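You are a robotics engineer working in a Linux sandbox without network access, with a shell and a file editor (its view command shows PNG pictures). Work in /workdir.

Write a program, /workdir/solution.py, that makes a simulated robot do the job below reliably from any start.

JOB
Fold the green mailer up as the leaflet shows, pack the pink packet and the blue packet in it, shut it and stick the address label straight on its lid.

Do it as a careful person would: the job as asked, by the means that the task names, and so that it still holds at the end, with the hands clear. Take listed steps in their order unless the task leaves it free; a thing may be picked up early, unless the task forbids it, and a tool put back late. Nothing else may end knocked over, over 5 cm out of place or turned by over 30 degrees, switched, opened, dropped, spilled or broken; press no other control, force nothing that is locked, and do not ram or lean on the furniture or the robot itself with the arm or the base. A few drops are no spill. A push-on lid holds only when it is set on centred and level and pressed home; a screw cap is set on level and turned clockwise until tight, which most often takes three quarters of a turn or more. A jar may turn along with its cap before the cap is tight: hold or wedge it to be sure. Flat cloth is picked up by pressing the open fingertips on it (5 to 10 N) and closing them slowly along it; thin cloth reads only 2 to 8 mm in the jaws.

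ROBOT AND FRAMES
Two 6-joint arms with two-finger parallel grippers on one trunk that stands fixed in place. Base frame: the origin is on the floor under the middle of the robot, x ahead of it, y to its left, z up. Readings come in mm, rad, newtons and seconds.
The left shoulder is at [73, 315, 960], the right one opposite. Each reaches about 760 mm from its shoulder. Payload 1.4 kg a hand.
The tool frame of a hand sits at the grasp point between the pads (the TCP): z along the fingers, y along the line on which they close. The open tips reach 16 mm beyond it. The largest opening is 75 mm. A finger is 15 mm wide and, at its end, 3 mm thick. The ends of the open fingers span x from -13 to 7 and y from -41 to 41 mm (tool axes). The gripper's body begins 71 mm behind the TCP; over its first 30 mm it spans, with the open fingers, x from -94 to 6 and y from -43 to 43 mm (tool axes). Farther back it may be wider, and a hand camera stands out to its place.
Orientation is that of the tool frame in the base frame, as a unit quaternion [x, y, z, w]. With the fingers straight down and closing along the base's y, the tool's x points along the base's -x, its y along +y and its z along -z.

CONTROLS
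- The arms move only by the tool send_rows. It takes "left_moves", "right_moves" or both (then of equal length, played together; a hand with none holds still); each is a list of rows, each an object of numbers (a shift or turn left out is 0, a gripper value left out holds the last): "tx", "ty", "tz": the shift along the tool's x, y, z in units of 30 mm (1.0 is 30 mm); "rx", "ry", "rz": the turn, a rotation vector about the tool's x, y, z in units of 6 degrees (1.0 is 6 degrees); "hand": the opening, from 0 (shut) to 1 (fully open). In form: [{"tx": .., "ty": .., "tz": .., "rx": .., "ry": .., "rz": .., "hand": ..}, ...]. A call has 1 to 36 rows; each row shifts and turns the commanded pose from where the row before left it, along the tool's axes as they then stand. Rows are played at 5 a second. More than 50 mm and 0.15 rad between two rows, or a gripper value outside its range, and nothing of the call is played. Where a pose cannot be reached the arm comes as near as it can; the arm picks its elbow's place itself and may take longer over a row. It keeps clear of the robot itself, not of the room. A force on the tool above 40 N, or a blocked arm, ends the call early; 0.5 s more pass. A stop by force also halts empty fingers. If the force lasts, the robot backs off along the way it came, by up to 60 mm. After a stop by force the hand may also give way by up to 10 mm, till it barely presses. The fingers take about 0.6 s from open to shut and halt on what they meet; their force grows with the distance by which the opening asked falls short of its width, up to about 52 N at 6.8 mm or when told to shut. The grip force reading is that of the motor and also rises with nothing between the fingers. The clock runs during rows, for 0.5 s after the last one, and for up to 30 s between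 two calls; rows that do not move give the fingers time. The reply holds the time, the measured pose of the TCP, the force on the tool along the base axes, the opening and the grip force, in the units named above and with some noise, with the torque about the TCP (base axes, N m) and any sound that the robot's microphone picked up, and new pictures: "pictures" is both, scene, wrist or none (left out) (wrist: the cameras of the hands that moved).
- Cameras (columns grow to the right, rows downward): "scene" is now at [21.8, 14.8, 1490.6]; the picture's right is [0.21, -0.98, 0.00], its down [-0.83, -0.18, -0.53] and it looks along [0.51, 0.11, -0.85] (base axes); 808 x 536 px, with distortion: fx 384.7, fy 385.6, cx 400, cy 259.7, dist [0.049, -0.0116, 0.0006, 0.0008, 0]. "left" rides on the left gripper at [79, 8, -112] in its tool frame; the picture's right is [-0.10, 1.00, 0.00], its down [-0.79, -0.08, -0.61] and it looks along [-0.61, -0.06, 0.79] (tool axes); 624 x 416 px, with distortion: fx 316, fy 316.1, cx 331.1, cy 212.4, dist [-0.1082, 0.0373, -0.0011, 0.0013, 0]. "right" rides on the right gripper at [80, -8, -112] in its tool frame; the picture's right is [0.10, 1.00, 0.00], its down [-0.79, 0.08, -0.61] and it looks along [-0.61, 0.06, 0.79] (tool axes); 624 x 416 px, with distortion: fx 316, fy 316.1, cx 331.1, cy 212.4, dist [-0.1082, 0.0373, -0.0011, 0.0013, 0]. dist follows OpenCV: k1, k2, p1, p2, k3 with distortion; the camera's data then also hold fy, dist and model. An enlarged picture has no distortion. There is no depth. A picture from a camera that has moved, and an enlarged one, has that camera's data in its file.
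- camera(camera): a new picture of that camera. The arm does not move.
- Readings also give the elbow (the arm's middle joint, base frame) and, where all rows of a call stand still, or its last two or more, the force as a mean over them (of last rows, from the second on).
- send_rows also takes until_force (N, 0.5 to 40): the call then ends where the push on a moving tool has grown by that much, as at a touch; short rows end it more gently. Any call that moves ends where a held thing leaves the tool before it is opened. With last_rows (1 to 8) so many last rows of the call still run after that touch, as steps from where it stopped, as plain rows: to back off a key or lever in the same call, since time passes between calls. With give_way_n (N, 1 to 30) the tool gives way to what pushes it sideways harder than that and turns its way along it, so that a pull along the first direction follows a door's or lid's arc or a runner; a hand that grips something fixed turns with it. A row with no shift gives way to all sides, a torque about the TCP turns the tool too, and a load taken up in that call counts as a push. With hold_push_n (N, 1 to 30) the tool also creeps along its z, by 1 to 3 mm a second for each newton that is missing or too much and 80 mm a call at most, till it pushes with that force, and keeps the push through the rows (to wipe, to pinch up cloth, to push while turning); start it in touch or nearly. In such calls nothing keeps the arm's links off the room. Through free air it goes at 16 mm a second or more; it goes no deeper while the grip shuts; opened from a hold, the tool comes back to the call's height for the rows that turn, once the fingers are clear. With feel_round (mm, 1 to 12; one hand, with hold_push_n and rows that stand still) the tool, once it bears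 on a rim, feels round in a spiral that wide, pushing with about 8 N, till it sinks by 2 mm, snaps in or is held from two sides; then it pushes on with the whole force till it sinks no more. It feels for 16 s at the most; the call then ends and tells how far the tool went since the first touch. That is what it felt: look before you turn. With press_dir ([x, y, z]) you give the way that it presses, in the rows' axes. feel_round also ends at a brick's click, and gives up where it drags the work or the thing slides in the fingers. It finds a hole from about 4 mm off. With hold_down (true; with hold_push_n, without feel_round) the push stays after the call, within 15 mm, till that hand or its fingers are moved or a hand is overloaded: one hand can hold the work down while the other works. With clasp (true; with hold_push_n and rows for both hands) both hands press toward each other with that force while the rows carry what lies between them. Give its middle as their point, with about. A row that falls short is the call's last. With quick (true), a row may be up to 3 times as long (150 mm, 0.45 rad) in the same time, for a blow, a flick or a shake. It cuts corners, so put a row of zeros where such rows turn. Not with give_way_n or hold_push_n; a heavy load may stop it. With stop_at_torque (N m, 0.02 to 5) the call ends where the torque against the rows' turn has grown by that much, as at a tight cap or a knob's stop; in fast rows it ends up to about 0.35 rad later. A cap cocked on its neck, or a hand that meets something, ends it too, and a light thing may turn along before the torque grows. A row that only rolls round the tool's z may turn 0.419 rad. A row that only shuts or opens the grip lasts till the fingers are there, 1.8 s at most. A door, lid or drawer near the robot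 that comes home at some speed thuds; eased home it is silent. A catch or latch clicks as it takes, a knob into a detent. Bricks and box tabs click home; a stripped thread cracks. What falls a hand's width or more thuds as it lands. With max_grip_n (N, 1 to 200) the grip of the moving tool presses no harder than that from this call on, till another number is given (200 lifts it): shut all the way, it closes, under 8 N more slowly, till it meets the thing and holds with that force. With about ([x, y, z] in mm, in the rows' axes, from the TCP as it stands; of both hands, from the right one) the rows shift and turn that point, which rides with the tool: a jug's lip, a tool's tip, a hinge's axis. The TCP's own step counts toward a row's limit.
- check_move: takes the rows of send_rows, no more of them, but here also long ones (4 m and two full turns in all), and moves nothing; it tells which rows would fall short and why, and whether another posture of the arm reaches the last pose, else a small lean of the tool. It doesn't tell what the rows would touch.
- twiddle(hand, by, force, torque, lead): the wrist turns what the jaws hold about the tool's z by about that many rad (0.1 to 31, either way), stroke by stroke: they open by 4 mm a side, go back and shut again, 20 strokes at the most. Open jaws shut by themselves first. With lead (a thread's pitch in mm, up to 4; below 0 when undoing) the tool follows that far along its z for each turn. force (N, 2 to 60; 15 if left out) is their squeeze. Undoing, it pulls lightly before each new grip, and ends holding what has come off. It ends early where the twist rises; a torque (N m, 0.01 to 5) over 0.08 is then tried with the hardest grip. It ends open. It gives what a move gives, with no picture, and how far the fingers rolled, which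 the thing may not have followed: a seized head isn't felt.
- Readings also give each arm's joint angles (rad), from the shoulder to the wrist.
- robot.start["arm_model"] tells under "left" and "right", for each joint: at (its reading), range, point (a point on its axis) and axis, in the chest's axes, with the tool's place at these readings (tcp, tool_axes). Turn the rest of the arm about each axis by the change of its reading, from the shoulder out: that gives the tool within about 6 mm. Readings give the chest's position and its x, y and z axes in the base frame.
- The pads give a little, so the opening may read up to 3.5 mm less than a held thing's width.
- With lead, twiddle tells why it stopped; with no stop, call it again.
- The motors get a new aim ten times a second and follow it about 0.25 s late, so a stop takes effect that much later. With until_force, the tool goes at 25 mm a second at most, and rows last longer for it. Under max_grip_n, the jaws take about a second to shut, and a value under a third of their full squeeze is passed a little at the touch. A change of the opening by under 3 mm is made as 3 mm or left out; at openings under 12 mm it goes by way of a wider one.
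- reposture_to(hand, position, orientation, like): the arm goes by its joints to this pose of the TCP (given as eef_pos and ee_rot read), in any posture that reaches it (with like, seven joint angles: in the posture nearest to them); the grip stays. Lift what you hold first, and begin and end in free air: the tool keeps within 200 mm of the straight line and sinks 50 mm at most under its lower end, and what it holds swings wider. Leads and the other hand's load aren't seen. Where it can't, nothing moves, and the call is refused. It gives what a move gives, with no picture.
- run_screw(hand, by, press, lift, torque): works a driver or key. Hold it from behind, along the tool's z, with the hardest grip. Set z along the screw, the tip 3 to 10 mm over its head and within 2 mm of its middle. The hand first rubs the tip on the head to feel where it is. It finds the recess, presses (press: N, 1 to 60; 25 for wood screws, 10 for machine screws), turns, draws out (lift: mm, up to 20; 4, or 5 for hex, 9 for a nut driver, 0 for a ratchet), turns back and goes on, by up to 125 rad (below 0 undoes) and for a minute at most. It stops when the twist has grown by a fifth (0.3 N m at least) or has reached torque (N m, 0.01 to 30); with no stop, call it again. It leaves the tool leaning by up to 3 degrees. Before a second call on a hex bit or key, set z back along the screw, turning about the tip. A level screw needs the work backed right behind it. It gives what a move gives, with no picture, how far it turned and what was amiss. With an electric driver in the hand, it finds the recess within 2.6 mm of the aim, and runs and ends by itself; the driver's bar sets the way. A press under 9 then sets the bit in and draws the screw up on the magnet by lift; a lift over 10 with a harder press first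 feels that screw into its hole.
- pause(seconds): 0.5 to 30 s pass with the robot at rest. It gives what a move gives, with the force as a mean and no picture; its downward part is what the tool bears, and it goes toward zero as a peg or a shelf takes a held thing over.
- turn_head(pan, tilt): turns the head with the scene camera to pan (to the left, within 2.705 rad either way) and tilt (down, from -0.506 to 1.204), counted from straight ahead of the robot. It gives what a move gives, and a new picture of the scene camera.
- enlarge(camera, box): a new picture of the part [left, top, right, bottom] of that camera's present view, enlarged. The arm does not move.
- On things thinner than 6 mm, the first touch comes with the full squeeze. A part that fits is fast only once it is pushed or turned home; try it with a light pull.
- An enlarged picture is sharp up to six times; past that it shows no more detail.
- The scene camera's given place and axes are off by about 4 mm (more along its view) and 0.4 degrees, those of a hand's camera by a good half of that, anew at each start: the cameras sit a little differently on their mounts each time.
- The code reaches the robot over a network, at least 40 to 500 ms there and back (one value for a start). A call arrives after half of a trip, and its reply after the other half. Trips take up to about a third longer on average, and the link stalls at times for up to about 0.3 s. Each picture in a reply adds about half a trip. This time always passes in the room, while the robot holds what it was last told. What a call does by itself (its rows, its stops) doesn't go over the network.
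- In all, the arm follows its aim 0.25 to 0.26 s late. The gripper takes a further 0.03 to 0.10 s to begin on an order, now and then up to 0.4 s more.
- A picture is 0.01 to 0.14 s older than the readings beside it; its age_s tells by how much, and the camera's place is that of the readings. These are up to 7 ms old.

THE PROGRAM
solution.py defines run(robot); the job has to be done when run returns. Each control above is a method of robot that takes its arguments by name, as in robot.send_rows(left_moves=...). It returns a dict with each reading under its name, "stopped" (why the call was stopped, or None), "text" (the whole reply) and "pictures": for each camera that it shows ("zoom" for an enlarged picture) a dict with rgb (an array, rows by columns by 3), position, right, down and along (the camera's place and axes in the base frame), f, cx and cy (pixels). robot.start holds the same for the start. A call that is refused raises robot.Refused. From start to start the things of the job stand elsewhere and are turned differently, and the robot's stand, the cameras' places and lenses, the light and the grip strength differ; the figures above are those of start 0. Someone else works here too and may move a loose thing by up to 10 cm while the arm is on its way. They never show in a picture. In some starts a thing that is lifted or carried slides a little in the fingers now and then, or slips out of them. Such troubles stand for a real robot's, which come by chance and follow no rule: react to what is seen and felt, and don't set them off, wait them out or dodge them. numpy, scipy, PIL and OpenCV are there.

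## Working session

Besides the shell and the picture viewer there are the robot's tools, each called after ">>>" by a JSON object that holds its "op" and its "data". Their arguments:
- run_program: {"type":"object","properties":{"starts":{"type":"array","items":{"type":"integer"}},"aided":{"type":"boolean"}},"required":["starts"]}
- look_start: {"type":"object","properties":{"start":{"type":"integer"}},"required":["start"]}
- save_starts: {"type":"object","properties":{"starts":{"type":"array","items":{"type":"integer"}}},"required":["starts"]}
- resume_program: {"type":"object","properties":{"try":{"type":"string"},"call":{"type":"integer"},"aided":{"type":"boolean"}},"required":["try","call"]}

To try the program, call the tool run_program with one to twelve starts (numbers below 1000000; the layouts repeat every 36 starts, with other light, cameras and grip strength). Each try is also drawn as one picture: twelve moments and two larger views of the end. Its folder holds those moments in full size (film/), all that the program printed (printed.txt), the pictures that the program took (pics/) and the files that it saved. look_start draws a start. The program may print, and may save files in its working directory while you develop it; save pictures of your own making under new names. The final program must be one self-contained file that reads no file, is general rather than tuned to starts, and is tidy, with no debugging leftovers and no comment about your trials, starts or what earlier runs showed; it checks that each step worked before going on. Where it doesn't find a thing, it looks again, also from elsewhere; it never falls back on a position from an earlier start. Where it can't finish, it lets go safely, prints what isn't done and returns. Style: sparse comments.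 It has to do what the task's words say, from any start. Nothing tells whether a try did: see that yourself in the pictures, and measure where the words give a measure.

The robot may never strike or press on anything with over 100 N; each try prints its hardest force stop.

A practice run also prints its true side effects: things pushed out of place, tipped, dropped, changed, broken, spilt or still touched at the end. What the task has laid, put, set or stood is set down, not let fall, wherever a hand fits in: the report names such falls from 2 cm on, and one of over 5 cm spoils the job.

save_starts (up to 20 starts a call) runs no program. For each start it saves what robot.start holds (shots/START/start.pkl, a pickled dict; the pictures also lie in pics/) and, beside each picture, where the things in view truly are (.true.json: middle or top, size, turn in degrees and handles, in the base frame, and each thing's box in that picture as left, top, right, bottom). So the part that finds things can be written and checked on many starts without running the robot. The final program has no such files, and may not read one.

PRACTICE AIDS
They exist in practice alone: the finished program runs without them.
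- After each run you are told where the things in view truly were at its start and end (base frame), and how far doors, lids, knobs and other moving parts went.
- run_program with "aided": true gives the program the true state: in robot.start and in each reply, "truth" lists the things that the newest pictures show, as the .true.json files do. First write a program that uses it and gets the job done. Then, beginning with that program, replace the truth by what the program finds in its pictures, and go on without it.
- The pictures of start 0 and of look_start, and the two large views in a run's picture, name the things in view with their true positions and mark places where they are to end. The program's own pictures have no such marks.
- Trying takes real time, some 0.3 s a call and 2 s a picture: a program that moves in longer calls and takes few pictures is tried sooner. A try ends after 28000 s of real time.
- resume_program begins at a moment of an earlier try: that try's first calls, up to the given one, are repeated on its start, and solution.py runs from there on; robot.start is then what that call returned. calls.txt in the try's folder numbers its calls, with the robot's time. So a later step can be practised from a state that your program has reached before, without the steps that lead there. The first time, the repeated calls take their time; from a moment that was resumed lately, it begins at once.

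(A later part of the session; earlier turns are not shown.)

```bash
cd /workdir && cat src/fold.py
```

```text
def gripping(u, v, heading, camera=1):
    """Fingers flat on both faces of the unfolded blank, their tips at (u, v)."""
    return aimed([u, v, CARD / 2], [cos(heading), sin(heading), 0], [camera * sin(heading), -camera * cos(heading), 0])


def rested(place, angles):
    return shifted(place, UP * (TABLE + CARD / 2 - apply(place, card_points(tuple(angles.items())))[:, 2].min()))


PIN = [(20, -10, 45), (35, 15, 55), (0, -40, 30), (90, -20, 130)]
# The three crease angles of a side wall; the hand's lean and opening; its push on the card and toward the box.
ROLL = [(40, 0, 0, 55, 0, 0.8, 0), (58, 2, 1, 55, 0, 1.3, 0), (76, 3, 2, 55, 0, 1.5, 0), (90, 6, 5, 55, 0, 2.2, 0),
        (91, 8, 7, 55, 70, 2.3, 0), (92, 18, 15, 50, 70, 3.2, 0), (89, 30, 25, 45, 70, 3.4, -0.5), (85, 42, 35, 40, 70, 3.6, -0.3),
        (83, 54, 45, 34, 68, 3.8, 0), (83, 63, 55, 26, 60, 4.0, 1), (84, 70, 65, 18, 50, 4.0, 2.5), (86, 76, 72, 10, 38, 4.0, 3.5)]


class Folder(Mover):
    def nudging(self, angles, panel, along, depth, R, opening=0.0, finger=0, free=1, moments=None):
        """A fingertip on a panel's outer face, `depth` in from its edge, holding its crease at that angle."""
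        angles = {**self.angles, **angles}
        _, crease, away, _ = PANELS[panel]
        T = panel_pose(panel, angles)
        out, normal = T[:3, :2] @ away, T[:3, 2]
        edge = apply(T, [*(crease + np.multiply(away, panel_size(panel)[1]) + along * np.abs(away[::-1])), 0])
        flanks = np.concatenate([(FINGER[4:8] * [1, s, 1] - TIP) @ R.T for s in ([finger] if finger else [1, -1])])
        ride = np.clip(np.arctan2(flanks @ normal, flanks @ out).max(), 0, 1.2) if R[:, 2] @ out < 0 else 0
        corner = 5.5 * abs(R[:, 0] @ normal) + (1.2 if finger else 2.5) * abs(R[:, 1] @ normal)
        tip = edge - depth * (math.cos(ride) * out + math.sin(ride) * normal) - corner * normal
        contact = edge if ride else tip
        moments = {panel: crease_moment(panel, angles[panel], self.angles[panel]), **(moments or {})}
        levers = np.array([cross(axis, contact - point) for point, axis in (crease_line(name, angles) for name in moments)])
        force = np.linalg.solve(levers.T @ levers + 60 * np.eye(3), levers.T @ list(moments.values()))
        at, turned = TIP + [0, finger * (opening / 2 + 1.2), 0], self.place[:3, :3]
        axes = np.array([normal, out, cross(normal, out)]) @ turned.T
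        return Touch(self.place @ posed(R, tip, at), opening, turned @ force, at, (), axes, free, depth + 10)

    def pinch(self, arm):
        self.hold(arm, 1, 0, max_grip_n=200)
        if not 1.0 < arm.opening < 5.0:
            raise Failed(f"the {arm.name} hand did not get hold of the card")

    def pinning(self, side, u, right, back, spin):
        pose = self.place @ posed(leaning(right, back, spin, side), [side * u, 0, CARD + 2])
        return {self.hand(side): Touch(pose, force=-20 * UP, near=25)}

    def front_grip(self, place, angles, u, slant, side=1):
        pose = place @ panel_pose("front", {**self.angles, **angles}) @ gripping(side * u, -82, 90 + side * slant, side)
        return Touch(pose, at=apply(inverse(pose) @ place, [side * u, -59, 0]), on=("front", ("front ear", side)))

    def grasp(self, arm, touch, away, opening=40):
        self.approach(arm, backed(touch, NONE, opening=opening), away)
        self.pinch(arm)

    def raise_front(self):
        left, right = self.arms

        def pushed(angle, u, lean, back, *pin):
            touch = self.nudging({"front": angle}, "front", u, np.interp(angle, [35, 60], [8, 15]), leaning(lean, back, 90), 28, 1)
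            held = Touch(self.place @ posed(leaning(*pin, -1), [-18, 32, CARD + 2]), force=-20 * UP, near=25)
            return self.stage({right: touch, left: held}, {"front": angle})

        rest = self.angles["front"]
        settings = self.plan("raise the front wall", lambda *s: [pushed(a, *s) for a in (rest, 90, 158)], [(35, 10, 55), (25, 0, 45), (-30, -45, -25)] + PIN[1:])
        first = pushed(rest, *settings).hands
        self.travel(right, self.resting(right))
        self.press({left: first[left]})
        self.approach(right, backed(first[right], -10 * self.place[:3, 1]), 45 * UP)
        self.glide({right: first[right]}, step=4)
        self.guide([{right: pushed(a, *settings).hands[right]} for a in (*range(22, 143, 12), 150, 158) if a > rest])
        self.snap("front", "right")
        self.robot.pause(seconds=18)
        self.angles.update({"front": 93, ("front ear", 1): -22, ("front ear", -1): -22})
        free = backed(pushed(85, *settings).hands[right], NONE)
        self.glide({right: pushed(128, *settings).hands[right]}, {right: free}, {right: backed(free, -45 * free.pose[:3, 2])}, rows=3)
        self.leave(left, 80 * UP)

    def raise_back(self, target):
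        left, right = self.arms
        start, broken = self.place, 30.0

        def lifting(angle, u, slant, *pin):
            place, angles = start @ tipped([0, 59, CARD / 2], [-1, 0, 0], angle), {"back": angle, "front": min(self.angles["front"], 104 - angle)}
            grip = self.front_grip(place, angles, u, slant)
            force = place[:3, 2] * (crease_moment("back", angle, 0) / 118 + 0.2)
            held = Touch(start @ posed(leaning(*pin, -1), [-45, 76, CARD + 2]), force=-14 * UP, near=25)
            return self.stage({right: grip._replace(force=force, axes=place[:3, [2, 1, 0]].T, free=1), left: held}, angles, place)

        def both(place, angles, u, slant, v, skew, loaded=False):
            angles = {**self.angles, **angles}
            lid = place @ panel_pose("lid", angles) @ gripping(-60, v, -skew)
            crease = apply(inverse(lid) @ place, crease_line("lid", angles)[0] + [u, 0, 0])
            wall = (place @ panel_pose("back", angles))[:3, [2, 1, 0]].T
            bend, unbend = crease_moment("back", angles["back"], broken), crease_moment("lid", angles["lid"], 0)
            pushes = [(bend - unbend) / 63, min(-bend / 118 - 0.5, (bend - unbend) / 63 * cos(angles["back"]))]
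            force = np.linalg.lstsq([wall[0], place[:3, 2]], pushes, rcond=None)[0] * loaded
            counter = -force * [1, 1, angles["back"] < 80] - loaded * UP * (angles["back"] >= 80)
            return self.stage({left: Touch(lid, 0, force, crease, ("lid", ("wing", -1)), wall, 1),
                               right: self.front_grip(place, angles, u, slant)._replace(force=counter, axes=place[:3, [1, 0, 2]].T, free=1)},
                              angles, place)

        def taking(tilt, roll, yaw, pull, sag, *grips):
            R = turn(UP, yaw) @ turn([0, 1, 0], roll) @ turn([-1, 0, 0], tilt + 0.8 * roll + broken)
            angles = {**self.angles, "front": 85 - sag, "back": broken}
            return both(rested(target @ posed(R, [0, -59 - pull, 0], [0, -59, 0]), angles), angles, *grips)

        def bending(angle, *grips):
            return both(target, {"front": np.interp(angle, [95, 157], [82, 66]), "back": angle, "lid": np.interp(angle, [95, 157], [0, -50])}, *grips, loaded=True)

        def lowering(share, take, *grips):
            angles = {**self.angles, "front": 82, "back": 80}
            angles = {name: angle + share * (angles[name] - angle) for name, angle in take.angles.items()}
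            return both(rested(blend(take.place, target, share), angles), angles, *grips, loaded=True)

        def stages(*settings):
            take, grips = taking(*settings), settings[5:]
            wide = take.hands[left]._replace(opening=WIDEST)
            eased = both(target, {"back": 92, "lid": -22}, *grips)
            out = backed(eased.hands[left], -85 * eased.hands[left].pose[:3, 2], opening=WIDEST)
            return [take._replace(hands={**take.hands, left: t}) for t in (wide, backed(wide, -85 * take.place[:3, 0]))] + [
                lowering(0.35, take, *grips), lowering(0.7, take, *grips), bending(110, *grips), bending(157, *grips), eased._replace(hands={left: out})]

        settings = self.plan("raise the back wall", stages, [
            (5, -5, 30), (15, 0, 35), (0, -40, 40), (0, -60, 100), (15, 0, 30), (10, -30, 50), (25, -10, 45), (180, 160, 205), (20, -10, 40)])
        grips = settings[5:]
        pin = self.plan("break the back crease", lambda *s: [lifting(a, *grips[:2], *s) for a in (0, 58)], [(40, 15, 60), (0, -30, 40), (60, -30, 130)])
        flat = lifting(0, *grips[:2], *pin).hands
        self.grasp(right, flat[right], -60 * flat[right].pose[:3, 2])
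        self.press({left: flat[left]})
        self.guide([{right: lifting(a, *grips[:2], *pin).hands[right]} for a in (8, 18, 28, 38, 48, 58)], limit=3)
        self.snap("broken")
        self.glide(*[{right: backed(lifting(a, *grips[:2], *pin).hands[right], NONE)} for a in (48, 39, broken)])
        rests, eased, take = self.angles, lifting(broken, *grips[:2], *pin), taking(*settings)
        self.place, self.angles = eased.place, eased.angles
        self.leave(left, -90 * flat[left].pose[:3, 2])
        self.travel(left, self.resting(left))
        self.glide({right: take.hands[right]._replace(force=0.4 * UP)})
        self.settle(right, tries=1)
        self.place, self.angles = take.place, take.angles
        self.snap("lifted")
        self.grasp(left, take.hands[left], -85 * take.place[:3, 0], WIDEST)
        self.place, self.angles = target, rests
        self.glide(*[lowering(share, take, *grips).hands for share in np.linspace(0.1, 1, 10)])
        self.snap("down")
        self.guide([bending(angle, *grips).hands for angle in (90, 104, 118, 130, 140, 149, 157)])
        self.snap("bent")
        self.robot.pause(seconds=18)
        self.angles.update({"back": 92, "lid": -22, ("back ear", 1): -22, ("back ear", -1): -22})
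        rest = both(target, {}, *grips).hands
        self.glide(rest, rows=8)
        self.leave(left, -85 * rest[left].pose[:3, 2], WIDEST)
        self.leave(right, 65 * UP, 30)

    def fold_ear(self, wall, side, holder):
        arm, ear, way = self.hand(side), (wall + " ear", side), 1 if wall == "back" else -1
        start = self.angles[ear]

        def touch(angle, right, back, spin, swing):
            R = turn(UP, -side * way * swing * (1 - angle / 145)) @ leaning(right, back, spin, side)
            push = self.nudging({ear: angle, wall: upright(angle)}, ear, way * 81, 17, R)
            return push._replace(force=0.85 * push.force - UP * np.interp(angle, [60, 110], [0, 1.2]))

        def upright(angle):
            return np.interp(angle, [0, 60], [self.angles[wall], 90])

        def stages(*settings):
            first = touch(start, *settings)
            return [self.stage({arm: backed(first, 30 * first.axes[1] - 10 * first.axes[0]), **holder})] + [
                self.stage({arm: touch(a, *settings), **holder}, {ear: a, wall: upright(a)}) for a in (start, 40, 90, 145)]

        settings = self.plan("fold an ear", stages, [(45, 25, 72), (-10, -35, 35), (-40, -100, 130), (0, -30, 30)], [(50, 0, -80, 0), (65, 0, 20, 0)])
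        first = touch(start, *settings)
        self.approach(arm, backed(first, -10 * first.axes[0]), 30 * first.axes[1])
        self.guide([{arm: touch(angle, *settings)} for angle in np.linspace(start, 145, 11)[1:]], limit=3)
        self.robot.pause(seconds=6)
        self.snap("ear", arm.name)
        self.angles[ear] = 82
        last = touch(62, *settings)
        self.glide(*[{arm: touch(angle, *settings)} for angle in (125, 105, 85)], {arm: backed(last, NONE)},
                   {arm: backed(last, -30 * last.pose[:3, 2])})

    def fold_ears(self, side):
        self.travel(self.hand(side), self.resting(self.hand(side)))
        holder = self.pinning(-side, *self.plan("hold the base", lambda *s: [self.stage(self.pinning(-side, *s))], PIN))
        self.press(holder)
        self.look()
        for wall in ("back", "front"):
            self.fold_ear(wall, side, holder)
        self.leave(self.hand(-side), 70 * UP)

    def rock(self, side):
        """Bend a side flap up by tipping the box onto it."""
        arm = self.hand(side)

        def rocked(angle, u, slant, wall=self.angles["front"]):
            place = self.place @ tipped([side * 88.5, 0, CARD / 2], [0, side, 0], angle)
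            grip = self.front_grip(place, {"front": wall}, u, slant, side)
            edge = apply(inverse(grip.pose) @ self.place, [side * 135, -50, 0])
            return self.stage({arm: grip._replace(force=-UP * min(4.5, angle / 4), at=edge)}, {("outer", side): angle}, place)

        settings = self.plan("tip the box", lambda *s: [rocked(a, *s) for a in (0, 55)], [(0, -45, 45), (-10, -35, 25)])
        level = rocked(0, *settings).hands[arm]
        self.travel(self.hand(-side), self.resting(self.hand(-side)))
        self.grasp(arm, level, -60 * level.pose[:3, 2], 30)
        self.glide(*[rocked(angle, *settings).hands for angle in (11, 22, 33, 44, 55, 55)])
        self.snap("rocked")
        self.glide(*[{arm: backed(rocked(angle, *settings).hands[arm], NONE)} for angle in (44, 33, 22, 11, 0)], rocked(0, *settings, 92).hands)
        self.angles["outer", side] = sprung_back(55)
        self.leave(arm, 65 * UP, 30)

    def roll_side(self, side):
        arm = self.hand(side)
        outer, top, inner = (("outer", side), ("top", side), ("inner", side))
        self.travel(arm, self.resting(arm))

        def rolled(wall, strip, fold, lean, opening, push, inward, v, back, *pin):
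            angles = {outer: wall, top: strip, inner: fold}
            touch = self.nudging(angles, inner, v, 22, leaning(lean, back, 0, side), opening, side, 1 + (strip > 25))
            touch = touch._replace(force=push * touch.axes[0] - inward * side * self.place[:3, 0])
            return self.stage({arm: touch, **self.pinning(-side, *pin)}, angles)

        course = [(self.angles[outer], 0, 0, 55, 0, 0, 0)] + ROLL
        settings = self.plan("roll a side wall", lambda *s: [rolled(*course[i], *s) for i in (0, 5, 8, 10, 12)], [(-5, -25, 10), (-20, -45, -5)] + PIN)
        self.press(self.pinning(-side, *settings[2:]))
        self.look()
        steps = [{arm: rolled(*state, *settings).hands[arm]} for state in course]
        first = steps[0][arm]
        self.approach(arm, backed(first, -8 * first.axes[0]), 45 * side * self.place[:3, 0])
        self.guide(steps[1:6], limit=1)
        self.snap("up", arm.name)
        self.guide(steps[6:10], limit=3)
        self.snap("over", arm.name)
        self.guide(steps[10:], limit=3)
        self.snap("rolled", arm.name)
        self.lock_side(side, *settings[:2])
        self.angles.update({outer: 90, top: 90, inner: 90, ("front ear", side): 90, ("back ear", side): 90})
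        self.snap("left", arm.name)
        self.leave(self.hand(-side), 70 * UP)

    def lock_side(self, side, v, back):
        """Squeeze the rolled flap into a double wall, ease its tabs over the floor and press them into their slots."""
        arm = self.hand(side)

        def squeezing(lean, lift):
            return {arm: Touch(self.place @ posed(leaning(lean, back, 0, side), [side * 90, v, 26], TIP - [0, side * 4.5, 0]), 0, lift * UP)}

        def over(u, height, opening=0, push=0):
            return {arm: Touch(self.place @ posed(leaning(0, back, 0, side), [side * u, v, height]), opening, -push * UP)}

        self.clicks = 0
        self.glide(squeezing(0, -1), rows=6)
        for lean in (16, 22, 28):
            self.glide(squeezing(lean, 4), squeezing(0, -1), rows=5)
            if arm.opening < 11:
                break
        self.snap("squeezed", arm.name)
        if not 6 < arm.opening < 12:
            raise Failed("a side wall does not close")
        self.glide(squeezing(0, 0), over(85, 26, 22), over(85, 78, 22), over(82.5, 78), over(82.5, 72), rows=3)
        self.settle(arm)
        self.glide(over(82.5, 68, 0, 8), over(82.5, 68, 0, 19), rows=4)
        self.glide(over(82.5, 70), over(82.5, 125), rows=3)
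        if not self.clicks:
            raise Failed("the tabs of a side wall did not click")
```

```bash
cd /workdir && cat src/lid.py src/g1.py src/g2.py src/dev2.py src/cal25.py
```

```text
class Closer(Folder):
    def crease(self, flap, side, holder):
        """Take a flap of the lid by its faces and twist it about its crease."""
        arm = self.hand(side)

        def twisted(share, u, v, slant, ahead):
            angles = {**self.angles, flap: 102 * share}
            pose = panel_pose(flap, angles) @ gripping(side * u, v, 90 + side * (90 + slant), -side)
            pose = tipped(pose[:3, 3], crease_line(flap, angles)[1], max(0, ahead - 102 * share)) @ pose
            return self.stage({arm: Touch(self.place @ pose, on=(flap,)), **holder}, angles)

        def clear(stage, opening):
            touch = stage.hands[arm]
            return [stage._replace(hands={arm: backed(touch, -k * touch.pose[:3, 2], opening=opening), **holder}) for k in (0, 45)]

        def stages(*settings):
            return clear(twisted(0, *settings), 60) + clear(twisted(0.55, *settings), 24) + [twisted(1, *settings)]

        spot = [(30, 0, 48), (268, 260, 276), (60, 5, 90)] if flap == "tuck" else [(103, 97, 108), (190, 170, 200), (30, -10, 70)]
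        settings = self.present("crease a flap of the lid", stages, spot + [(0, 0, 35)], holder)
        flat = twisted(0, *settings).hands[arm]
        self.grasp(arm, flat, -45 * flat.pose[:3, 2], 60)
        self.glide(*[{arm: twisted(share, *settings).hands[arm]} for share in np.linspace(0.1, 1, 10)])
        self.snap("twisted")
        self.robot.pause(seconds=3)
        self.glide(*[{arm: twisted(share, *settings).hands[arm]} for share in (0.85, 0.7, 0.55)])
        self.angles[flap] = 55
        self.leave(arm, -45 * arm.goal[:3, 2], 24)

    def hold_front(self, side):
        arm = self.hand(side)
        self.travel(self.hand(-side), self.resting(self.hand(-side)))
        self.look()
        settings = self.plan("hold the box", lambda *s: [self.stage({arm: self.front_grip(self.place, {}, *s, side)})], [(10, -20, 40), (30, 0, 45)])
        grip = self.front_grip(self.place, {}, *settings, side)._replace(force=-6 * UP)
        self.grasp(arm, grip, 60 * UP, 30)
        self.glide({arm: grip}, rows=3)
        return {arm: grip}

    def near_home(self, x, y, yaw):
        return frame(turn(UP, yaw) @ self.home[:3, :3], self.home[:3, 3] + [x, y, 0])

    def present(self, what, make, ranges, holder):
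        """Plan a step along with the place of the box, and bring the box there with the hand that holds it."""
        (arm, grip), = holder.items()

        def slid(x, y, yaw):
            return self.near_home(x, y, yaw) @ inverse(self.place)

        def stages(*settings):
            move = slid(*settings[-3:])
            return [Stage({a: carried(t, move) for a, t in s.hands.items()}, move @ s.place, s.angles) for s in make(*settings[:-3])]

        *settings, x, y, yaw = self.plan(what, stages, ranges + [(0, -10, 40), (0, -60, 60), (-15 * arm.side, -45, 45)])
        goal = carried(grip, slid(x, y, yaw))
        self.travel(self.hand(arm.side), self.resting(self.hand(arm.side)))
        self.glide({arm: backed(grip, NONE)}, {arm: backed(goal, NONE)})
        self.settle(arm)
        holder[arm], self.place = goal, slid(x, y, yaw) @ self.place
        self.glide(holder, rows=3)
        self.look()
        return settings

    def let_go(self, arm):
        self.leave(arm, 65 * UP, 24)

    def clamping(self, side, lid, u, v, slant, opening=0.0, place=None):
        """The hand on the lid and a wing that is folded onto it, one finger lying against the lid."""
        angles, place = {**self.angles, "lid": lid, ("wing", side): 172}, self.place if place is None else place
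        grip = shifted(gripping(side * u, v, 90 + side * (90 + slant), -side), max(2, opening / 2 - 4) * UP)
        return self.stage({self.hand(side): Touch(place @ panel_pose("lid", angles) @ grip, opening, on=("lid", ("wing", side)))}, angles, place)

    def unclamping(self, side, lid, grip, place=None):
        stage = self.clamping(side, lid, *grip, 60, place)
        return [stage._replace(hands={arm: backed(t, k * side * stage.place[:3, 0]) for arm, t in stage.hands.items()}) for k in (0, 55)]

    def flatten_wing(self, side, holder, swung):
        """Fold a creased wing right onto the lid, so that it will stay past the square."""
        arm, lid = self.hand(side), self.angles["lid"]

        def pushing(away, force, *grip):
            stage = self.clamping(side, lid, *grip)
            outward = side * self.place[:3, 0]
            return stage._replace(hands={arm: backed(stage.hands[arm], away * outward, opening=64, force=-force * outward), **holder})

        grip = self.present("flatten a wing", lambda *s: [pushing(68, 0, *s), pushing(0, 0, *s), self.clamping(side, swung, *s)],
                            [(44, 38, 48), (190, 176, 200), (0, -30, 30)], holder)
        steps = [{arm: pushing(*state, *grip).hands[arm]} for state in ((68, 0), (54, 0), (27, 3.5), (0, 2.5))]
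        self.travel(arm, steps[0][arm])
        self.glide(*steps[1:], step=7)
        self.snap("pushed")
        self.hold(arm, 1, 0)
        self.glide(self.clamping(side, lid, *grip).hands, rows=2)
        if not 4 < arm.opening < 12:
            raise Failed("a wing did not fold")
        self.angles["wing", side] = 100
        return grip

    def fold_right_wing(self):
        holder = self.hold_front(-1)
        if self.angles["wing", 1] < 40:
            self.crease(("wing", 1), 1, holder)
        lid = self.angles["lid"]
        grip = self.flatten_wing(1, holder, lid)
        self.glide(*[stage.hands for stage in self.unclamping(1, lid, grip)], rows=6)
        self.let_go(self.left)

    def swing_lid(self):
        left, right = self.arms
        holder = self.hold_front(1)
        for flap in ("tuck", ("wing", -1)):
            if self.angles[flap] < 40:
                self.crease(flap, -1, holder)
        lid = self.angles["lid"]
        grip = self.flatten_wing(-1, holder, 45)
        self.let_go(right)
        self.travel(right, self.resting(right))
        self.glide(*[{left: self.clamping(-1, angle, *grip).hands[left]._replace(force=-2.5 * UP)} for angle in np.linspace(lid, 45, 12)])
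        self.snap("swung")
        self.robot.pause(seconds=4)
        shift = self.plan("set the box down", lambda *s: self.unclamping(-1, 16, grip, self.near_home(*s)), [(0, -10, 40), (0, -60, 60), (28, 15, 45)])
        self.glide(*[self.clamping(-1, angle, *grip).hands for angle in (36, 26, 16)])
        self.place, self.angles["lid"] = self.near_home(*shift), 16
        self.glide(self.clamping(-1, 16, *grip).hands, *[stage.hands for stage in self.unclamping(-1, 16, grip)], rows=8)

    def shut_lid(self):
        """With the left hand as a stop behind the box, one right finger bends the tuck in and the other lowers the lid."""
        left, right = self.arms
        lid, rest, behind = self.angles["lid"], self.angles["tuck"], self.place[:3, 1]

        def tucking(angle, tuck, depth, closing, u, lean, back, *stop):
            angles, R = {"lid": angle, "tuck": tuck}, turn([-1, 0, 0], back) @ leaning(lean, 0, 90)
            lower = self.nudging(angles, "tuck", u, depth, R, 0, 1)
            upper = self.nudging(angles, "lid", u, 28, R, 0, -1, moments={"lid": closing})
            span = (lower.pose[:3, 3] - upper.pose[:3, 3]) @ upper.axes[0] / max(0.1, lower.pose[:3, 1] @ upper.axes[0])
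            touch = self.nudging(angles, "tuck", u, depth, R, min(span + 8 * (not closing), 72), 1, 2)
            touch = touch._replace(force=touch.force + upper.force, on=("lid", "tuck"))
            held = self.nudging(angles, "back", u, 20, leaning(*stop, -1))
            return self.stage({right: touch, left: held._replace(force=-max(0, touch.force @ behind - 0.5) * behind)}, angles)

        def shutting(angle, push, u, lean, back, *stop):
            angles = {"lid": angle, "tuck": np.interp(angle, [67, 90], [103, 90])}
            touch = self.nudging(angles, "lid", u, 26, turn([-1, 0, 0], back) @ leaning(lean, 0, 90), 56, -1, 2)
            return self.stage({right: touch._replace(force=-push * UP)}, angles)

        def stages(*settings):
            first, *later = (tucking(*course[i], *settings) for i in (0, 4, 8, -1))
            return [first._replace(hands={arm: backed(t, away[arm]) for arm, t in first.hands.items()}), *later, shutting(90, 12, *settings)]

        away = {left: 15 * behind + 15 * UP, right: 30 * UP}
        course = [(*state, 11, 0) for state in [*np.linspace((lid, rest), (40, rest + 14), 4), (43, 82), (45, 91), (46, 100)]]
        course += [(48, 108, 16, 0), (53, 111, 20, 150), (58, 111, 23, 250), (63, 111, 25, 280), (68, 109, 26, 300)]
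        settings = self.plan("shut the lid", stages, [(18, 14, 30), (20, 0, 45), (-26, -40, -15), (55, 20, 75), (25, 0, 50), (80, -90, 130)])
        steps = [tucking(*state, *settings).hands for state in course]
        self.approach(left, backed(steps[0][left], NONE), away[left])
        self.approach(right, backed(steps[0][right], 8 * UP), away[right])
        self.guide([{right: hands[right]} for hands in steps[:3]], limit=3)
        for part in (steps[3:5], steps[5:7], steps[7:9], steps[9:10], steps[10:11], steps[11:]):
            self.guide(part, limit=4)
            self.snap("tuck", "right")
        self.glide({left: backed(steps[-1][left], 3 * behind), **shutting(68, 2, *settings).hands}, rows=4)
        self.snap("free", "right")
        self.guide([shutting(angle, 4, *settings).hands for angle in (74, 80, 85, 89)], limit=6)
        self.snap("down", "right")
        self.glide(shutting(90, 14, *settings).hands, rows=4)
        self.snap("pressed", "right")
        self.robot.pause(seconds=10)
        self.angles.update({"lid": 90, "tuck": 90})
        self.leave(right, 70 * UP)
        self.leave(left, away[left])
def fix(b):
    b.__class__=Closer
    b.home=frame(rot_z(math.radians(-90)),[380,0,740])
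    if hasattr(b,'things'): return
    b.place=b.B; b.angles={**dict.fromkeys(PANELS,0.),'front':82}
    box=lambda x,y,yaw,a,c,h:apply(frame(rot_z(math.radians(yaw)),[x,y,740]),block((-a/2,a/2),(-c/2,c/2),(0,h)))
    b.things={'pink':box(367,291,-114,82,50,18),'blue':box(596,221,99,82,50,18),'feeder':box(570,-359,-86,120,150,75),'leaflet':np.array([[x+d*100,y,740+d*300] for x in(725,800) for y in(60,560) for d in(0,1)],float)}
    b.furnish(); b.cam={k:np.array(v) for k,v in CAM25.items()}
STAGES={'front':lambda b:(b.leave(b.left,10*UP),b.look(),b.raise_front()),
'back':lambda b:(b.travel(b.left,b.resting(b.left)),b.look(),b.raise_back(frame(rot_z(math.radians(-85)),[375,0,740])),b.look()),
'earsL':lambda b:b.fold_ears(-1),
'earsR':lambda b:b.fold_ears(1),
'rockR':lambda b:(b.look(),b.rock(1)),
'sideR':lambda b:b.roll_side(1),
'rockL':lambda b:(b.look(),b.rock(-1)),
'sideL':lambda b:(b.roll_side(-1),b.look()),
'wings':lambda b:b.fold_right_wing(),
'swing':lambda b:b.swing_lid(),
'tuck':lambda b:(b.look(),b.shut_lid()),
'shut':lambda b:(b.look(),b.robot.pause(seconds=10),b.look())}
def run(robot): staged(robot,None,STAGES,fix)
WATCH.append('address label'); QUIET=True
def peel(b):
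    b.__class__=Labeller
    b.label=P=frame(turn(UP,-86),[543,-362,815]); b.things['feeder']=apply(P,block((-60,60),(-15,96),(-75,0))); b.furnish()
    b.look(); b.stick_label()
STAGES={'label':peel}
import os, pickle, base64, sys, io, zlib, time
np.set_printoptions(precision=1, suppress=True, linewidth=170)
LOG=None; DRY=False; T0=time.time(); NSNAP=[0]
def log(*a):
    global LOG
    LOG = LOG or open('log.txt', 'w'); print(*a, file=LOG, flush=True)
WATCH=['green mailer']; QUIET=False
NAMES={'front wall':'front','back wall':'back','lid':'lid','tuck flap':'tuck'}
for _w,_s in(('right',1),('left',-1)):
    for _a,_b in(('front ear',)*2,('back ear',)*2,('lid wing','wing'),('outer wall','outer'),('wall top','top'),('inner wall','inner')): NAMES[f'{_w} {_a}']=(_b,_s)
def short(k): return k if isinstance(k,str) else 'LR'[k[1]>0]+''.join(w[0] for w in k[0].split())
def true_angles(r): return {NAMES[t['name'][13:]]:t['now'] for t in r.get('truth',[]) if 'now' in t and t['name'][13:] in NAMES}
def told(r):
    o=[f"{t['name'][:5]} {[round(c) for c in t['centre']]} {t['yaw']:.0f} tilt {t.get('tilt')}"+(f" z {t['foot_top_z']}" if t['name'][0]!='g' else '') for t in r.get('truth',[]) if t['name'] in WATCH]
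    return ' '.join(o+['%s=%.0f'%(short(k),v) for k,v in sorted(true_angles(r).items(),key=lambda kv:short(kv[0])) if abs(v)>1.5 and not(QUIET and abs(v-90)<4)])
def snap(b,tag,cam='scene'):
    if cam=='scene':
        c=b.cam; p=apply(b.place,[0,20,50])-c['position']; x,y=[c[k]+c['f']*(p@c[d])/(p@c['along']) for k,d in(('cx','right'),('cy','down'))]
        r=b.robot.enlarge(camera=cam,box=[int(x-150),int(y-110),int(x+150),int(y+90)]); cam='zoom'
    else: r=b.robot.camera(camera=cam)
    cv2.imwrite(f's{NSNAP[0]:03d}_{tag}.png',r['pictures'][cam]['rgb'][:,:,::-1]); NSNAP[0]+=1
    log('*',tag,'t',b.reply.get('t'),told(r),'open',[a.opening for a in b.arms]); return r
def true_look(b):
    r=snap(b,'look')
    for t in r['truth']:
        if t['name']=='green mailer': b.place=frame(rot_z(math.radians(t['yaw'])),[*t['centre'][:2],740])
    b.angles.update(true_angles(r))
def trace(b,arm,t,miss,extra): log('   ',arm.name[0],'miss',miss,'F',t.axes@t.force,'extra',extra[:t.free],'read',-t.axes@arm.force)
def worst(make,settings,room):
    w={}
    for i,st in enumerate(make(*settings)):
        for k,v in margins(st,room).items():
            if v<float(os.environ.get("SHOW",12)) and v<w.get(k,(99,))[0]: w[k]=(round(v),i)
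    return w
def planned(b,what,make,s):
    w=worst(make,s,b.room); log('plan',what,np.array(s),w); b.drawn(what,make(*s))
    for a in b.arms:
        m,i=w.get(a.name+' joints',(9,0))
        if m<3: log('   joints',a.name,np.round(a.solve(make(*s)[i].hands[a].pose),2).tolist())
Mover.snap=snap; Mover.trace=trace; Mover.planned=planned; Mover.drawn=lambda *a:None
if not hasattr(Folder,'look'): Mover.look=true_look
_take=Body.take
def take(self,reply):
    odd=[l for l in reply['text'].split('\n') if not l.startswith(('t:','left_','right_','chest','head pan','taken')) and not('joints allow' in l and '[0.0, 0.0]' not in l and '[0.0, -0.0]' not in l) and 'times;' not in l]
    if odd: log('!!',reply.get('t'),' | '.join(odd)[:300])
    return _take(self,reply)
Body.take=take
class Counted:
    def __init__(self,robot,n=0): self._r,self._n=robot,n; self.start,self.Refused=robot.start,robot.Refused
    def __getattr__(self,name):
        f=getattr(self._r,name)
        def call(**k):
            self._n+=1; return f(**k)
        return call
class _P(pickle.Pickler):
    def persistent_id(self,o):
        if isinstance(o,Counted): return 'robot'
        if isinstance(o,type) and globals().get(o.__name__) is o and o.__module__==Body.__module__: return o.__name__
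def checkpoint(b,name):
    f=io.BytesIO(); keep=b.reply; b.reply={k:v for k,v in keep.items() if k!='pictures'}; _P(f).dump(b); b.reply=keep
    pickle.dump((b.robot._n,zlib.compress(f.getvalue())),open(f'ck_{name}.pkl','wb')); log('== ck',name,'call',b.robot._n,'t',b.reply.get('t'),'real %.0f'%(time.time()-T0))
def restore(robot):
    n,blob=pickle.loads(base64.b64decode(RESUME[1])); robot=Counted(robot,n)
    class U(pickle.Unpickler):
        def persistent_load(self,k): return robot if k=='robot' else globals()[k]
    return U(io.BytesIO(zlib.decompress(blob))).load()
def staged(robot,make,stages,fix=lambda b:None):
    names=list(stages)
    if RESUME: b=restore(robot); i=names.index(RESUME[2] or RESUME[0])
    else: b=make(Counted(robot)); i=0
    fix(b)
    for k,n in enumerate(names[i:]):
        if k: checkpoint(b,n)
        if n==UNTIL: return
        try: stages[n](b)
        except Failed as e:
            if DRY: raise
            log('FAILED',e); b.snap('failed'); break
    checkpoint(b,'end')
CAL={'left': [-0.0030519117538515255, 0.014566806192380774, -0.014395081122608953, -0.022264363153214076, -0.02933013940898483, -0.04249159485486987, -9.096757509497378, 2.0735108330327656, -1.7815188397179256, 0.0002206331142043561, -0.02010833000585454, 0.0030519217756951535, 0.2843578676149401, 0.4639066899944779, -3.305407114654704, 0.0010975998970572402, -0.0018436439030415663, -0.00014001750438530589], 'right': [0.006648172660228581, 0.009301360592267363, 0.006024101854230538, 0.06667583466278017, 0.03619329803889994, 0.059854713366353694, 15.35101330516578, -2.5566063359937505, -4.1487242719653, -0.0004237798329101193, -0.023703883759124956, 0.006648072223902304, 0.7186472847456206, -0.18232342214369843, -2.5764494758312604, -0.0019208113423070914, -0.0060560884004466475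, 0.00044552063915297624]}
def preset(b):
    for a in b.arms:
        p=np.array(CAL[a.name]); a.offset=p[:6]; a.base=nudge(p[6:12],a.shoulder); a.mount=nudge(p[12:18],[79,0,-112])
CAM25={'position': [22.4, -3.2, 1489.7], 'right': [-0.0467, -0.9989, 0.0], 'down': [-0.8555, 0.04, -0.5163], 'along': [0.5158, -0.0241, -0.8564], 'f': 373.3, 'cx': 400.0, 'cy': 259.7}
```

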